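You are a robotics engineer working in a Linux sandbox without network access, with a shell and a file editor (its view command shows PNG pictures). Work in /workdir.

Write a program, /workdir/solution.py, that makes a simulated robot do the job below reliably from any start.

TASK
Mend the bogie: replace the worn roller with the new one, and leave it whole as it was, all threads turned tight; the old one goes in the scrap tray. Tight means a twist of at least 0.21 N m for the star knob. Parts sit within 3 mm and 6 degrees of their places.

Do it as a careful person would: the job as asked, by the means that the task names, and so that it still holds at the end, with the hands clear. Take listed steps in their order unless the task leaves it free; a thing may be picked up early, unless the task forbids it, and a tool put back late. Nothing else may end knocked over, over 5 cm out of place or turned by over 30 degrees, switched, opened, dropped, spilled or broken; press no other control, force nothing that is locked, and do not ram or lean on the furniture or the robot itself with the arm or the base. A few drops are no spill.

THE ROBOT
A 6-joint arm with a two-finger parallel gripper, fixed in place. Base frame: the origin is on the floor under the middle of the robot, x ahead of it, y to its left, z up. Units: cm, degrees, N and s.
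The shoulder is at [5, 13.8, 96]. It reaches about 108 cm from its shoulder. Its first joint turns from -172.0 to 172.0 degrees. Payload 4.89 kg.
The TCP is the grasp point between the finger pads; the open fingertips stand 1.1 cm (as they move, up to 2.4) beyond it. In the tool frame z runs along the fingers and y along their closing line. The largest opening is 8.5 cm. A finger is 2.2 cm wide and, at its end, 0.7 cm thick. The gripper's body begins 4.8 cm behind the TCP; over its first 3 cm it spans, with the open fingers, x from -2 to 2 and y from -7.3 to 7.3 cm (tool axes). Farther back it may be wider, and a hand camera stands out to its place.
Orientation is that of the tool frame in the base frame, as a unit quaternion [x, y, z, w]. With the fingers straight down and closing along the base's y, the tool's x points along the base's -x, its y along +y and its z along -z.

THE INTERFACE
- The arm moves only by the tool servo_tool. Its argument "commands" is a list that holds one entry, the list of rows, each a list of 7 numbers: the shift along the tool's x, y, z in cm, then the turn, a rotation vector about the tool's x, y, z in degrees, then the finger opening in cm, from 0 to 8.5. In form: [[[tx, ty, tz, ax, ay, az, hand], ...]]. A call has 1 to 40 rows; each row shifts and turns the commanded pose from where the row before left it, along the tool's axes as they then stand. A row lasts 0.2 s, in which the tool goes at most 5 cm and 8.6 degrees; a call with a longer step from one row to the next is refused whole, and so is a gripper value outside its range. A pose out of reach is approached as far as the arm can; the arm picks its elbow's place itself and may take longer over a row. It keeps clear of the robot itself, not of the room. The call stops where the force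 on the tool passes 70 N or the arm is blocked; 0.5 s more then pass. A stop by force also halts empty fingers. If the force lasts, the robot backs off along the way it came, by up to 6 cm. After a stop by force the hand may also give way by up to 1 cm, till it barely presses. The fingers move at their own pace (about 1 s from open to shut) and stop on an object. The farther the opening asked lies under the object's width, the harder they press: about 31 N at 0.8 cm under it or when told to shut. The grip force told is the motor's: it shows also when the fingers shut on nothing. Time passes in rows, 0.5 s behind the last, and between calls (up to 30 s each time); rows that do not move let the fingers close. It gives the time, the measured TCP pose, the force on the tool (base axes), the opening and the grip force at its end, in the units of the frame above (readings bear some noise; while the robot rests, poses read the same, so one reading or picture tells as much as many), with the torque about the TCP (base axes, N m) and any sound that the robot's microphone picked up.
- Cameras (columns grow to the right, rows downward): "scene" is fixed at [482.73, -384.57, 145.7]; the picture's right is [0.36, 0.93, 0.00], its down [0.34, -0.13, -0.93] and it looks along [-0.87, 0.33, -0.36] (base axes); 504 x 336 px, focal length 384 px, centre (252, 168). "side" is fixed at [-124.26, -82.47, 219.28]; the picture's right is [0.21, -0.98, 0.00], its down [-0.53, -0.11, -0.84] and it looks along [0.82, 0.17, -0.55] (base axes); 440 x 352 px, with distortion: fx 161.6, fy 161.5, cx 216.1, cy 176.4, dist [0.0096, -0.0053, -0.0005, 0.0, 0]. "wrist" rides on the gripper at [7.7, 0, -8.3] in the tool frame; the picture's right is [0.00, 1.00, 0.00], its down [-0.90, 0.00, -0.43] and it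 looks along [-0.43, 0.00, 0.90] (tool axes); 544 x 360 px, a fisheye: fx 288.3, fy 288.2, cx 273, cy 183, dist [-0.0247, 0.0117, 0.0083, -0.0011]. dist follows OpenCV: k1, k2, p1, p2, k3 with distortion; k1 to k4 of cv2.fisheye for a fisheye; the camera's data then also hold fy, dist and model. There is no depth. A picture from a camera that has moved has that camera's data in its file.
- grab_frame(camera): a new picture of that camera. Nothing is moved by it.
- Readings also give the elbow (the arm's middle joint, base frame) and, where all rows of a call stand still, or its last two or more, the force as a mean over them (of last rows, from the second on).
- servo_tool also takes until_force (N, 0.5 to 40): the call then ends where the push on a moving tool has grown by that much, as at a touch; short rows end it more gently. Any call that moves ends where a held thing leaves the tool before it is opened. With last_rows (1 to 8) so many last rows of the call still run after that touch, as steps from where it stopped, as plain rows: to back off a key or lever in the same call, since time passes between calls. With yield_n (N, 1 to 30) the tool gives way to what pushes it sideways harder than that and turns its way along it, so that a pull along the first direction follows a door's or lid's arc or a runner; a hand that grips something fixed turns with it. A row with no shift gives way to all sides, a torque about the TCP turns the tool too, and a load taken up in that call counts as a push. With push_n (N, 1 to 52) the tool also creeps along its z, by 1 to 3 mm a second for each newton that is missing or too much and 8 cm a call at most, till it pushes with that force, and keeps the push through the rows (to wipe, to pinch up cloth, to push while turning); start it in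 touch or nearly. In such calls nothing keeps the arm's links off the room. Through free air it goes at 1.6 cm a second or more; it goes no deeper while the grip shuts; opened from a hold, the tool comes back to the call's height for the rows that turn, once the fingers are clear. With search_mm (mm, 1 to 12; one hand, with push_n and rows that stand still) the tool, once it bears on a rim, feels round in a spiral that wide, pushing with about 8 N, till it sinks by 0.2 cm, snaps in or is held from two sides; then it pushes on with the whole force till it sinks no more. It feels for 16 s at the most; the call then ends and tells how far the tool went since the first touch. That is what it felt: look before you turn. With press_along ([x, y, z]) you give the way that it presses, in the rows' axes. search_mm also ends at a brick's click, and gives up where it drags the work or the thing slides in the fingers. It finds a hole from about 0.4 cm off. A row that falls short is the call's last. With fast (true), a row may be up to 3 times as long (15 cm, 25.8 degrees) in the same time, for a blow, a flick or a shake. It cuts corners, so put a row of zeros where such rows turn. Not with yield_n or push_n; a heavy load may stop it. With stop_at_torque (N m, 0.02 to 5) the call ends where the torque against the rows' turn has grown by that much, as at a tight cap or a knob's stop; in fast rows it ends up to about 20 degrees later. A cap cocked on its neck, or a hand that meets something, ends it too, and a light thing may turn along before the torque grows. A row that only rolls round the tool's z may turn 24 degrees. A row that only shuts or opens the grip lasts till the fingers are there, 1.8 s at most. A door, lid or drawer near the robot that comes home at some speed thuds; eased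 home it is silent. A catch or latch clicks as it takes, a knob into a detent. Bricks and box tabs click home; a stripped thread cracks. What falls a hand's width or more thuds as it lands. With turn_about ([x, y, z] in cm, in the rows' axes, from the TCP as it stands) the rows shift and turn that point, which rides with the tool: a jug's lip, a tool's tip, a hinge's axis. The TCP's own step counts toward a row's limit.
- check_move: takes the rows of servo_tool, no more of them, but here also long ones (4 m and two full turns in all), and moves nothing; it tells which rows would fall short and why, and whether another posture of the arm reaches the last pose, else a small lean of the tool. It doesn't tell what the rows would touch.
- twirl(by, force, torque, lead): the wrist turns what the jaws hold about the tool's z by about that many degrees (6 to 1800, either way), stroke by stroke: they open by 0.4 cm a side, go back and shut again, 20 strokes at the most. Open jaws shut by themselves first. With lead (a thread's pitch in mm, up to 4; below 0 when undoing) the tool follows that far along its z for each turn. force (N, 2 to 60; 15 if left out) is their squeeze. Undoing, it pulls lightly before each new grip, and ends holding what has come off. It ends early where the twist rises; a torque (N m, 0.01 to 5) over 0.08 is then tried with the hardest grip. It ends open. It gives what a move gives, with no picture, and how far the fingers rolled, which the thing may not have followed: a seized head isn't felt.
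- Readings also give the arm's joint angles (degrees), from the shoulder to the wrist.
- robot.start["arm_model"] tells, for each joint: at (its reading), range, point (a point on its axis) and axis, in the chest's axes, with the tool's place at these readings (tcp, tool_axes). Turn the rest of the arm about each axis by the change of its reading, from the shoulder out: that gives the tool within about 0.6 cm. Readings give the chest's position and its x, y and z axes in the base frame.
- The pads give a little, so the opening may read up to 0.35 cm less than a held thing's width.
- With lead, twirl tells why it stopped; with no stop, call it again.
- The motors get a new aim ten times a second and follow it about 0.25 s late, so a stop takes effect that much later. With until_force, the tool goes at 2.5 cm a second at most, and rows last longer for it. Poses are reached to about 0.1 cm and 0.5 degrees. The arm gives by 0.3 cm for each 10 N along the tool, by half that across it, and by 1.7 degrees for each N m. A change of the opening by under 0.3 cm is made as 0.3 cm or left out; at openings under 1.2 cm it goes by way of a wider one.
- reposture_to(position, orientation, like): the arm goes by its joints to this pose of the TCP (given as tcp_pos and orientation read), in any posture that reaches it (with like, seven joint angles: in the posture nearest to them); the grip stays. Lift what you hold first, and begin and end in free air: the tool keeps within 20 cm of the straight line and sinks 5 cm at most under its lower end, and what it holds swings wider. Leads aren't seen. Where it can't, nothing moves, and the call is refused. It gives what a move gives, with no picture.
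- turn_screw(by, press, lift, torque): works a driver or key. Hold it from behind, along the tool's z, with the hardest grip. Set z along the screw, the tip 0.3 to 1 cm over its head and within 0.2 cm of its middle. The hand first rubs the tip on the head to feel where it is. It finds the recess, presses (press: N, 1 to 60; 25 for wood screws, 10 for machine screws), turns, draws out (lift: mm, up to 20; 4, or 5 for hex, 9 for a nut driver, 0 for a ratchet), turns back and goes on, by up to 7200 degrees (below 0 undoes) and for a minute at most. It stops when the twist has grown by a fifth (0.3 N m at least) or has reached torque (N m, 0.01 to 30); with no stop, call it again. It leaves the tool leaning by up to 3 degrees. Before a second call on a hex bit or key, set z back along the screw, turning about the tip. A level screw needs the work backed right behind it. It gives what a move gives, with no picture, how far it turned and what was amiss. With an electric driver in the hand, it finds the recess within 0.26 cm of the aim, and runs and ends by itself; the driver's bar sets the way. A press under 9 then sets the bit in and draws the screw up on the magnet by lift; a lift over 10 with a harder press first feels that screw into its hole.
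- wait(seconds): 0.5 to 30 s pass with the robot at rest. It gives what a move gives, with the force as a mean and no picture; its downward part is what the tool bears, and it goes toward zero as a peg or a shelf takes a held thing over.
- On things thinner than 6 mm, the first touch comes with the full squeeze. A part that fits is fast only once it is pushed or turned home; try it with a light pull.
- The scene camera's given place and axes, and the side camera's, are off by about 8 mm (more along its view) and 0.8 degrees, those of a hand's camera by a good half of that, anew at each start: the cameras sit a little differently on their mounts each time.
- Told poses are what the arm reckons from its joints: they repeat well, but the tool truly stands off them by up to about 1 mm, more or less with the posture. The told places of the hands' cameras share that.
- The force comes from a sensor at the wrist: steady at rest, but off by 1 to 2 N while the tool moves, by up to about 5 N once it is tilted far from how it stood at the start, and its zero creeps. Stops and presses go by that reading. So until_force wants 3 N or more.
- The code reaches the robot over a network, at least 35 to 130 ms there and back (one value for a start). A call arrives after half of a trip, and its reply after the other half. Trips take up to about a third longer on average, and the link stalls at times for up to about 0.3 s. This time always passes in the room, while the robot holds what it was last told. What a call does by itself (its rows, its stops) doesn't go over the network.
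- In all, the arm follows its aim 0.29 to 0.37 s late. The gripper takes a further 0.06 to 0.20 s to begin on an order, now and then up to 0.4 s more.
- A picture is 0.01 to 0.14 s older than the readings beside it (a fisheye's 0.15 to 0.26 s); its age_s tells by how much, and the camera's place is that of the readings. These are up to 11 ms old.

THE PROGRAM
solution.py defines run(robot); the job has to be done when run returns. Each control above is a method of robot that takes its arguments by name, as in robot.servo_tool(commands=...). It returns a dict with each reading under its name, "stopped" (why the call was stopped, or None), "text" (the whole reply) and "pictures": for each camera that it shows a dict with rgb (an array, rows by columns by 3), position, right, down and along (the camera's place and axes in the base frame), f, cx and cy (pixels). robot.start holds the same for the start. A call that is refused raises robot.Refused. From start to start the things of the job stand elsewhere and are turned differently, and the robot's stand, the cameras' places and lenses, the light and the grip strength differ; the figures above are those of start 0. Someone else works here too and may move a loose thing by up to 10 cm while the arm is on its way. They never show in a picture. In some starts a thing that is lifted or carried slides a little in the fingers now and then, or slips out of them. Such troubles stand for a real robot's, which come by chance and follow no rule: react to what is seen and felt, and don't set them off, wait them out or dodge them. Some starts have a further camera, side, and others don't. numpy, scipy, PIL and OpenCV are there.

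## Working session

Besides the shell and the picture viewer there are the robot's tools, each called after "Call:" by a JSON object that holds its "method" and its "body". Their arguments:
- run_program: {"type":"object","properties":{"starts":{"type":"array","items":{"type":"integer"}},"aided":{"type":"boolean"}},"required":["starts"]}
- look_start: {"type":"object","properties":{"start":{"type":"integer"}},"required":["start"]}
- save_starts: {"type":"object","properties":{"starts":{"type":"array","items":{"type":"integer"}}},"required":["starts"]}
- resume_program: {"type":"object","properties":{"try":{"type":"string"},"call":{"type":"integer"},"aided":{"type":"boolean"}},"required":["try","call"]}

Start 0 reads:
time: 0.0
tcp_pos: [55.39, 17.14, 100.53]
orientation: [0.0, 1.0, 0.0, 0.0]
contact_force: [0.0, 0.0, 0.0]
torque: [0.0, 0.0, 0.0]
finger_gap: 8.51
gripper_force: 0.0
joint angles: [4.3, 5.1, 0.0, 105.2, 110.3, 90.0, 4.3]
elbow: [9.7, 1.01, 138.29]
chest position: [0.01, -0.01, 96.01]
chest axes: [[1.0, 0.0, 0.0], [0.0, 1.0, 0.0], [0.0, 0.0, 1.0]]
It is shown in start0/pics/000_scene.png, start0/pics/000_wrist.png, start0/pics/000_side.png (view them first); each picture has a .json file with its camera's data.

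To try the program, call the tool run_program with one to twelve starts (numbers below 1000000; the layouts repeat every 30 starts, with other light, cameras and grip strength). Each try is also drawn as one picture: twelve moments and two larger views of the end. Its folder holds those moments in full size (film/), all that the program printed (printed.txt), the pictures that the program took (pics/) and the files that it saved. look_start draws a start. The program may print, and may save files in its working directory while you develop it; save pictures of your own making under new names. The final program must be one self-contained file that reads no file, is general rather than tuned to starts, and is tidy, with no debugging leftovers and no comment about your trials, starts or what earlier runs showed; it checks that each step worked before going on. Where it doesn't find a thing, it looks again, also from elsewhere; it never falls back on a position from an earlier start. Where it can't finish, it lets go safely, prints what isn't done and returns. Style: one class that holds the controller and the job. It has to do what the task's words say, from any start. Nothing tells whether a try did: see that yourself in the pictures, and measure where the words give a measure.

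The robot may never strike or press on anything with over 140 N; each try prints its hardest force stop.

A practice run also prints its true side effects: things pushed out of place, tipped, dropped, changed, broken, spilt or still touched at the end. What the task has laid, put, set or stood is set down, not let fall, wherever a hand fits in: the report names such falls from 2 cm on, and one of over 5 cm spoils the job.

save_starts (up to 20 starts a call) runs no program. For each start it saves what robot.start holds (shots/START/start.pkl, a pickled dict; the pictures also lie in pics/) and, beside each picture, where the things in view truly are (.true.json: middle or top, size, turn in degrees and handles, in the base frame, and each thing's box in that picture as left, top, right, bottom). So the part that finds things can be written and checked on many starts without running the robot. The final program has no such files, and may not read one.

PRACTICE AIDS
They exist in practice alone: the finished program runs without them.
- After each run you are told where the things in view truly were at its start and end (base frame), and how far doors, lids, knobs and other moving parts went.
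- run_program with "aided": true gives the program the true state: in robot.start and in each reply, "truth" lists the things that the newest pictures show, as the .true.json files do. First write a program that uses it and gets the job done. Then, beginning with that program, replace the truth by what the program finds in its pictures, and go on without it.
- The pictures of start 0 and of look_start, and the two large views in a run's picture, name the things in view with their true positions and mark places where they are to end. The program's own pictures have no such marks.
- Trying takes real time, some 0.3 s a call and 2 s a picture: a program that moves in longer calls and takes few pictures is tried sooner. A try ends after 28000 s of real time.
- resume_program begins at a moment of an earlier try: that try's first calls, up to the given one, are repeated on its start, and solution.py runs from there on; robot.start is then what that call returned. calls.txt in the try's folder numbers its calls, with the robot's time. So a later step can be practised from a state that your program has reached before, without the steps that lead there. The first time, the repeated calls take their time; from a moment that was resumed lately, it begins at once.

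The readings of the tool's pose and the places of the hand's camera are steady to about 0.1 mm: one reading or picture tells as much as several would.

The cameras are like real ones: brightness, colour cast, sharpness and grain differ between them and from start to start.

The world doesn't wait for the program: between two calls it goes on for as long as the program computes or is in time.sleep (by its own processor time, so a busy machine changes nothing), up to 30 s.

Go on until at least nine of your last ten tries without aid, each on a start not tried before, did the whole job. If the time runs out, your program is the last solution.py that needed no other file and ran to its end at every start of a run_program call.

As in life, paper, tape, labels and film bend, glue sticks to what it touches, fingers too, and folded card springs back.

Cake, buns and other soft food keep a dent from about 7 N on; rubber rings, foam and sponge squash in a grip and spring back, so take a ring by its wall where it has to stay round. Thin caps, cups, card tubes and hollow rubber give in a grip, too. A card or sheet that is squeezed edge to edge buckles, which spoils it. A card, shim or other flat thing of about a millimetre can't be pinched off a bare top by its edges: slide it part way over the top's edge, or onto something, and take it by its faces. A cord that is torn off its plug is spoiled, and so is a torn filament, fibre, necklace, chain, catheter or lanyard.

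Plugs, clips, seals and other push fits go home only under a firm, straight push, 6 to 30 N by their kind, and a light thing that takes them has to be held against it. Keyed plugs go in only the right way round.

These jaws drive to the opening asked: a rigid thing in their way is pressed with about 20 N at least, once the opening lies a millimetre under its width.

```bash
cd /workdir; ls -laR . | head -50; for f in start0/pics/*.json; do echo $f; cat $f; echo; done; nproc; python3 -V
```

```text
.:
total 16
drwxr-xr-x  4 agent agent 4096 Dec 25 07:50 .
drwxr-xr-x 22 root  root  4096 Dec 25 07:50 ..
drwxr-xr-x  2 agent agent 4096 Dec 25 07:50 pics
drwxr-xr-x  3 agent agent 4096 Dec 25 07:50 start0

./pics:
total 8
drwxr-xr-x 2 agent agent 4096 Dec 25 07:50 .
drwxr-xr-x 4 agent agent 4096 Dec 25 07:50 ..

./start0:
total 12
drwxr-xr-x 3 agent agent 4096 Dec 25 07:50 .
drwxr-xr-x 4 agent agent 4096 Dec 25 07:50 ..
drwxr-xr-x 2 agent agent 4096 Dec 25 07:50 pics

./start0/pics:
total 724
drwxr-xr-x 2 agent agent   4096 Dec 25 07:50 .
drwxr-xr-x 3 agent agent   4096 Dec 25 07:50 ..
-rw-r--r-- 1 agent agent    197 Jan  1  1970 000_scene.json
-rw-r--r-- 1 agent agent 230759 Jan  1  1970 000_scene.png
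-rw-r--r-- 1 agent agent    275 Jan  1  1970 000_side.json
-rw-r--r-- 1 agent agent 228173 Jan  1  1970 000_side.png
-rw-r--r-- 1 agent agent    267 Jan  1  1970 000_wrist.json
-rw-r--r-- 1 agent agent 256432 Jan  1  1970 000_wrist.png
start0/pics/000_scene.json
{"position": [482.73, -384.57, 145.7], "right": [0.3559, 0.9345, 0.0], "down": [0.3391, -0.1291, -0.9318], "along": [-0.8708, 0.3316, -0.3628], "f": 384.4, "cx": 252.0, "cy": 168.0, "age_s": 0.045}
start0/pics/000_side.json
{"position": [-124.26, -82.47, 219.28], "right": [0.2053, -0.9787, 0.0], "down": [-0.5342, -0.1121, -0.8379], "along": [0.8201, 0.1721, -0.5458], "f": 161.6, "cx": 216.1, "cy": 176.4, "fy": 161.5, "dist": [0.0096, -0.0053, -0.0005, 0.0, 0], "model": "radial", "age_s": 0.029}
start0/pics/000_wrist.json
{"position": [47.72, 17.1, 108.84], "right": [0.0001, 1.0, 0.0007], "down": [0.9024, -0.0004, 0.431], "along": [0.431, 0.0006, -0.9024], "f": 288.3, "cx": 273.0, "cy": 183.0, "fy": 288.2, "dist": [-0.0247, 0.0117, 0.0083, -0.0011], "model": "fisheye", "age_s": 0.163}
2
Python 3.13.15
```

View /workdir/start0/pics/000_scene.png

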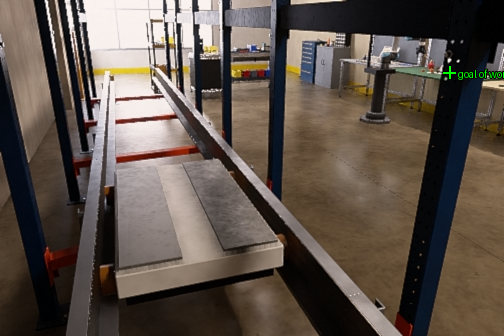

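View /workdir/start0/pics/000_wrist.png

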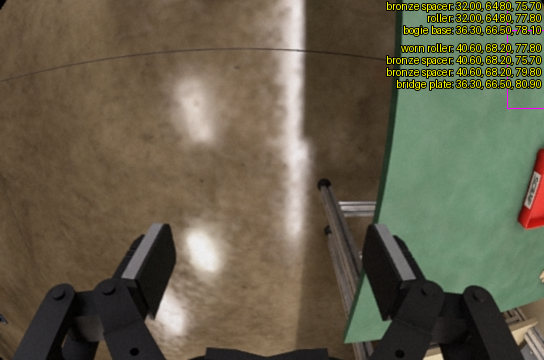

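View /workdir/start0/pics/000_side.png

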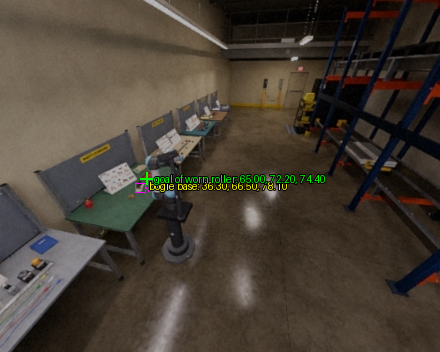

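Call:
{"method": "save_starts", "body": {"starts": [0,1,2,3,4,5,6,7,8,9,10,11,12,13,14,15,16,17,18,19]}}

```text
shots/0: start.pkl, pics/000_scene.true.json, pics/000_wrist.true.json, pics/000_side.true.json
shots/1: start.pkl, pics/000_scene.true.json, pics/000_wrist.true.json, pics/000_side.true.json
shots/2: start.pkl, pics/000_scene.true.json, pics/000_wrist.true.json, pics/000_side.true.json
shots/3: start.pkl, pics/000_scene.true.json, pics/000_wrist.true.json, pics/000_side.true.json
shots/4: start.pkl, pics/000_scene.true.json, pics/000_wrist.true.json, pics/000_side.true.json
shots/5: start.pkl, pics/000_scene.true.json, pics/000_wrist.true.json, pics/000_side.true.json
shots/6: start.pkl, pics/000_scene.true.json, pics/000_wrist.true.json, pics/000_side.true.json
shots/7: start.pkl, pics/000_scene.true.json, pics/000_wrist.true.json, pics/000_side.true.json
shots/8: start.pkl, pics/000_scene.true.json, pics/000_wrist.true.json, pics/000_side.true.json
shots/9: start.pkl, pics/000_scene.true.json, pics/000_wrist.true.json, pics/000_side.true.json
shots/10: start.pkl, pics/000_scene.true.json, pics/000_wrist.true.json, pics/000_side.true.json
shots/11: start.pkl, pics/000_scene.true.json, pics/000_wrist.true.json, pics/000_side.true.json
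shots/12: start.pkl, pics/000_scene.true.json, pics/000_wrist.true.json, pics/000_side.true.json
shots/13: start.pkl, pics/000_scene.true.json, pics/000_wrist.true.json, pics/000_side.true.json
shots/14: start.pkl, pics/000_scene.true.json, pics/000_wrist.true.json, pics/000_side.true.json
shots/15: start.pkl, pics/000_scene.true.json, pics/000_wrist.true.json, pics/000_side.true.json
shots/16: start.pkl, pics/000_scene.true.json, pics/000_wrist.true.json, pics/000_side.true.json
shots/17: start.pkl, pics/000_scene.true.json, pics/000_wrist.true.json, pics/000_side.true.json
shots/18: start.pkl, pics/000_scene.true.json, pics/000_wrist.true.json, pics/000_side.true.json
shots/19: start.pkl, pics/000_scene.true.json, pics/000_wrist.true.json, pics/000_side.true.json
```

Call:
{"method": "look_start", "body": {"start": 1}}

```text
time: 0.0
tcp_pos: [-6.79, 48.07, 110.47]
orientation: [-0.001, 1.0, 0.001, 0.001]
contact_force: [0.0, 0.0, 0.0]
torque: [0.0, 0.0, 0.0]
finger_gap: 8.52
gripper_force: 0.1
joint angles: [89.3, -1.5, 0.0, 97.1, 95.7, 90.1, 89.3]
elbow: [5.29, -1.09, 138.51]
chest position: [0.0, 0.0, 96.01]
chest axes: [[1.0, -0.0002, 0.0], [0.0002, 1.0, 0.0], [0.0, 0.0, 1.0]]
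pictures: runs/002_start1/pics/000_scene.png, runs/002_start1/pics/000_wrist.png, runs/002_start1/pics/000_side.png
```

```bash
cd /workdir; cat shots/0/pics/*.true.json; echo; python3 -c "
import pickle
d=pickle.load(open('shots/0/start.pkl','rb'))
for k,v in d.items():
    if k!='pictures': print(k,':',v)
print({k:{a:(b if a!='rgb' else b.shape) for a,b in v.items()} for k,v in d['pictures'].items()})
"
```

```text
{"time_s": 0.0, "things": [{"name": "bogie base", "centre": [36.3, 66.5, 78.1], "size": [20.0, 7.6, 8.2], "yaw": 22.0, "tilt": 0, "foot_top_z": [74.0, 82.2]}, {"name": "bronze spacer", "centre": [32.0, 64.8, 75.7], "size": [2.4, 2.4, 1.1], "yaw": 22.0, "tilt": 0, "foot_top_z": [75.2, 76.3]}, {"name": "roller", "centre": [32.0, 64.8, 77.8], "size": [5.5, 5.5, 3.0], "yaw": 22.0, "tilt": 0, "foot_top_z": [76.3, 79.3]}, {"name": "bronze spacer", "centre": [40.6, 68.2, 75.7], "size": [2.4, 2.4, 1.1], "yaw": 22.0, "tilt": 0, "foot_top_z": [75.2, 76.3]}, {"name": "bronze spacer", "centre": [40.6, 68.2, 79.8], "size": [2.4, 2.4, 1.1], "yaw": 22.0, "tilt": 0, "foot_top_z": [79.3, 80.4]}, {"name": "bridge plate", "centre": [36.3, 66.5, 80.9], "size": [14.0, 3.6, 0.8], "yaw": 22.0, "tilt": 0, "foot_top_z": [80.5, 81.3]}, {"name": "worn roller", "centre": [40.6, 68.2, 77.8], "size": [5.5, 5.5, 3.0], "yaw": 22.0, "tilt": 0, "foot_top_z": [76.3, 79.3]}, {"name": "scrap", "top": [65.0, 72.2, 74.4], "size": [15.4, 11.4], "yaw": 3.0}]}{"time_s": 0.0, "things": [{"name": "bogie base", "centre": [36.3, 66.5, 78.1], "size": [20.0, 7.6, 8.2], "yaw": 22.0, "tilt": 0, "foot_top_z": [74.0, 82.2], "box": [135, 183, 145, 192]}, {"name": "bronze spacer", "centre": [32.0, 64.8, 75.7], "size": [2.4, 2.4, 1.1], "yaw": 22.0, "tilt": 0, "foot_top_z": [75.2, 76.3]}, {"name": "roller", "centre":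 [32.0, 64.8, 77.8], "size": [5.5, 5.5, 3.0], "yaw": 22.0, "tilt": 0, "foot_top_z": [76.3, 79.3]}, {"name": "bronze spacer", "centre": [40.6, 68.2, 75.7], "size": [2.4, 2.4, 1.1], "yaw": 22.0, "tilt": 0, "foot_top_z": [75.2, 76.3]}, {"name": "bronze spacer", "centre": [40.6, 68.2, 79.8], "size": [2.4, 2.4, 1.1], "yaw": 22.0, "tilt": 0, "foot_top_z": [79.3, 80.4]}, {"name": "bridge plate", "centre": [36.3, 66.5, 80.9], "size": [14.0, 3.6, 0.8], "yaw": 22.0, "tilt": 0, "foot_top_z": [80.5, 81.3]}, {"name": "worn roller", "centre": [40.6, 68.2, 77.8], "size": [5.5, 5.5, 3.0], "yaw": 22.0, "tilt": 0, "foot_top_z": [76.3, 79.3]}, {"name": "scrap", "top": [65.0, 72.2, 74.4], "size": [15.4, 11.4], "yaw": 3.0}]}{"time_s": 0.0, "things": [{"name": "bogie base", "centre": [36.3, 66.5, 78.1], "size": [20.0, 7.6, 8.2], "yaw": 22.0, "tilt": 0, "foot_top_z": [74.0, 82.2], "box": [507, -50, 595, 108]}, {"name": "bronze spacer", "centre": [32.0, 64.8, 75.7], "size": [2.4, 2.4, 1.1], "yaw": 22.0, "tilt": 0, "foot_top_z": [75.2, 76.3], "box": [553, 1, 562, 16]}, {"name": "roller", "centre": [32.0, 64.8, 77.8], "size": [5.5, 5.5, 3.0], "yaw": 22.0, "tilt": 0, "foot_top_z": [76.3, 79.3], "box": [547, -18, 578, 31]}, {"name": "bronze spacer", "centre": [40.6, 68.2, 75.7], "size": [2.4, 2.4, 1.1], "yaw": 22.0, "tilt": 0, "foot_top_z": [75.2, 76.3], "box": [561, 54, 567, 68]}, {"name": "bronze spacer", "centre": [40.6, 68.2, 79.8], "size": [2.4, 2.4, 1.1], "yaw": 22.0, "tilt": 0, "foot_top_z": [79.3, 80.4], "box": [578, 54, 588, 73]}, {"name": "bridge plate", "centre": [36.3, 66.5, 80.9], "size": [14.0, 3.6, 0.8], "yaw": 22.0, "tilt": 0, "foot_top_z": [80.5, 81.3], "box": [579, 52, 591, 84]}, {"name": "worn roller", "centre": [40.6, 68.2, 77.8], "size": [5.5, 5.5, 3.0], "yaw": 22.0, "tilt": 0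, "foot_top_z": [76.3, 79.3], "box": [556, 34, 592, 86]}, {"name": "scrap", "top": [65.0, 72.2, 74.4], "size": [15.4, 11.4], "yaw": 3.0}]}
stopped : None
text : time: 0.0
tcp_pos: [55.39, 17.14, 100.53]
orientation: [0.0, 1.0, 0.0, 0.0]
contact_force: [0.0, 0.0, 0.0]
torque: [0.0, 0.0, 0.0]
finger_gap: 8.51
gripper_force: 0.0
joint angles: [4.3, 5.1, 0.0, 105.2, 110.3, 90.0, 4.3]
elbow: [9.7, 1.01, 138.29]
chest position: [0.01, -0.01, 96.01]
chest axes: [[1.0, 0.0, 0.0], [0.0, 1.0, 0.0], [0.0, 0.0, 1.0]]
time : 0.0
tcp_pos : [55.39, 17.14, 100.53]
orientation : [0.0, 1.0, 0.0, 0.0]
contact_force : [0.0, 0.0, 0.0]
torque : [0.0, 0.0, 0.0]
finger_gap : 8.51
gripper_force : 0.0
joint angles : [4.3, 5.1, 0.0, 105.2, 110.3, 90.0, 4.3]
elbow : [9.7, 1.01, 138.29]
chest position : [0.01, -0.01, 96.01]
chest axes : [[1.0, 0.0, 0.0], [0.0, 1.0, 0.0], [0.0, 0.0, 1.0]]
arm_model : {'at': [4.27, 5.11, 0.0, 105.17, 110.26, 89.98, 4.27], 'range': [[-170.0, 170.0], [-95.0, 112.0], [0.0, 0.0], [2.0, 164.0], [-66.0, 273.0], [-170.0, 170.0], [-175.0, 175.0]], 'point': [[6.0, 0.0, 0.0], [4.97, 13.76, 0.0], [4.97, 13.76, 0.0], [9.72, 0.98, 42.33], [46.39, 3.71, 28.75], [45.44, 16.38, 28.75], [55.41, 17.13, 18.74]], 'axis': [[0.0, 0.0, 1.0], [-0.0744, 0.9972, 0.0], [0.0, 0.0, 0.0], [-0.0744, 0.9972, 0.0], [0.0744, -0.9972, 0.0], [-0.9972, -0.0744, 0.0002], [-0.0003, 0.0002, -1.0]], 'slides': [False, False, False, False, False, False, False], 'tcp': [55.41, 17.13, 4.54], 'tool_axes': [[-1.0, 0.0, 0.0003], [0.0, 1.0, 0.0002], [-0.0003, 0.0002, -1.0]]}
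{'scene': {'position': array([ 482.73, -384.57,  145.7 ]), 'right': array([0.3559, 0.9345, 0.    ]), 'down': array([ 0.3391, -0.1291, -0.9318]), 'along': array([-0.8708,  0.3316, -0.3628]), 'f': 384.4, 'cx': 252.0, 'cy': 168.0, 'age_s': 0.045, 'rgb': (336, 504, 3)}, 'wrist': {'position': array([ 47.72,  17.1 , 108.84]), 'right': array([1.e-04, 1.e+00, 7.e-04]), 'down': array([ 9.024e-01, -4.000e-04,  4.310e-01]), 'along': array([ 4.310e-01,  6.000e-04, -9.024e-01]), 'f': 288.3, 'cx': 273.0, 'cy': 183.0, 'fy': 288.2, 'dist': array([-0.0247,  0.0117,  0.0083, -0.0011]), 'model': 'fisheye', 'age_s': 0.163, 'rgb': (360, 544, 3)}, 'side': {'position': array([-124.26,  -82.47,  219.28]), 'right': array([ 0.2053, -0.9787,  0.    ]), 'down': array([-0.5342, -0.1121, -0.8379]), 'along': array([ 0.8201,  0.1721, -0.5458]), 'f': 161.6, 'cx': 216.1, 'cy': 176.4, 'fy': 161.5, 'dist': array([ 0.0096, -0.0053, -0.0005,  0.    ,  0.    ]), 'model': 'radial', 'age_s': 0.029, 'rgb': (352, 440, 3)}}
```

View /workdir/runs/002_start1/pics/000_wrist.png

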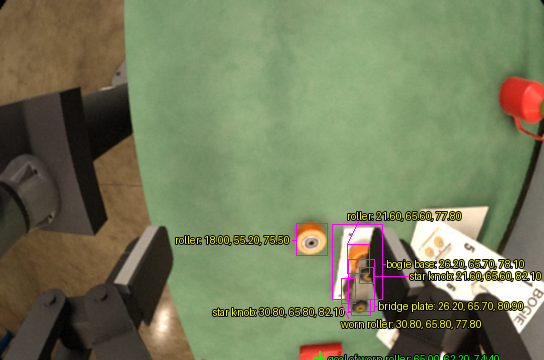

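View /workdir/runs/002_start1/pics/000_scene.png

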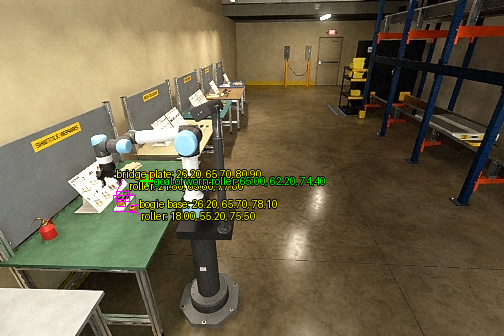

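Call:
{"method": "save_starts", "body": {"starts": [20,21,22,23,24,25,26,27,28,29]}}

```text
shots/20: start.pkl, pics/000_scene.true.json, pics/000_wrist.true.json, pics/000_side.true.json
shots/21: start.pkl, pics/000_scene.true.json, pics/000_wrist.true.json, pics/000_side.true.json
shots/22: start.pkl, pics/000_scene.true.json, pics/000_wrist.true.json, pics/000_side.true.json
shots/23: start.pkl, pics/000_scene.true.json, pics/000_wrist.true.json, pics/000_side.true.json
shots/24: start.pkl, pics/000_scene.true.json, pics/000_wrist.true.json, pics/000_side.true.json
shots/25: start.pkl, pics/000_scene.true.json, pics/000_wrist.true.json, pics/000_side.true.json
shots/26: start.pkl, pics/000_scene.true.json, pics/000_wrist.true.json, pics/000_side.true.json
shots/27: start.pkl, pics/000_scene.true.json, pics/000_wrist.true.json, pics/000_side.true.json
shots/28: start.pkl, pics/000_scene.true.json, pics/000_wrist.true.json, pics/000_side.true.json
shots/29: start.pkl, pics/000_scene.true.json, pics/000_wrist.true.json, pics/000_side.true.json
```

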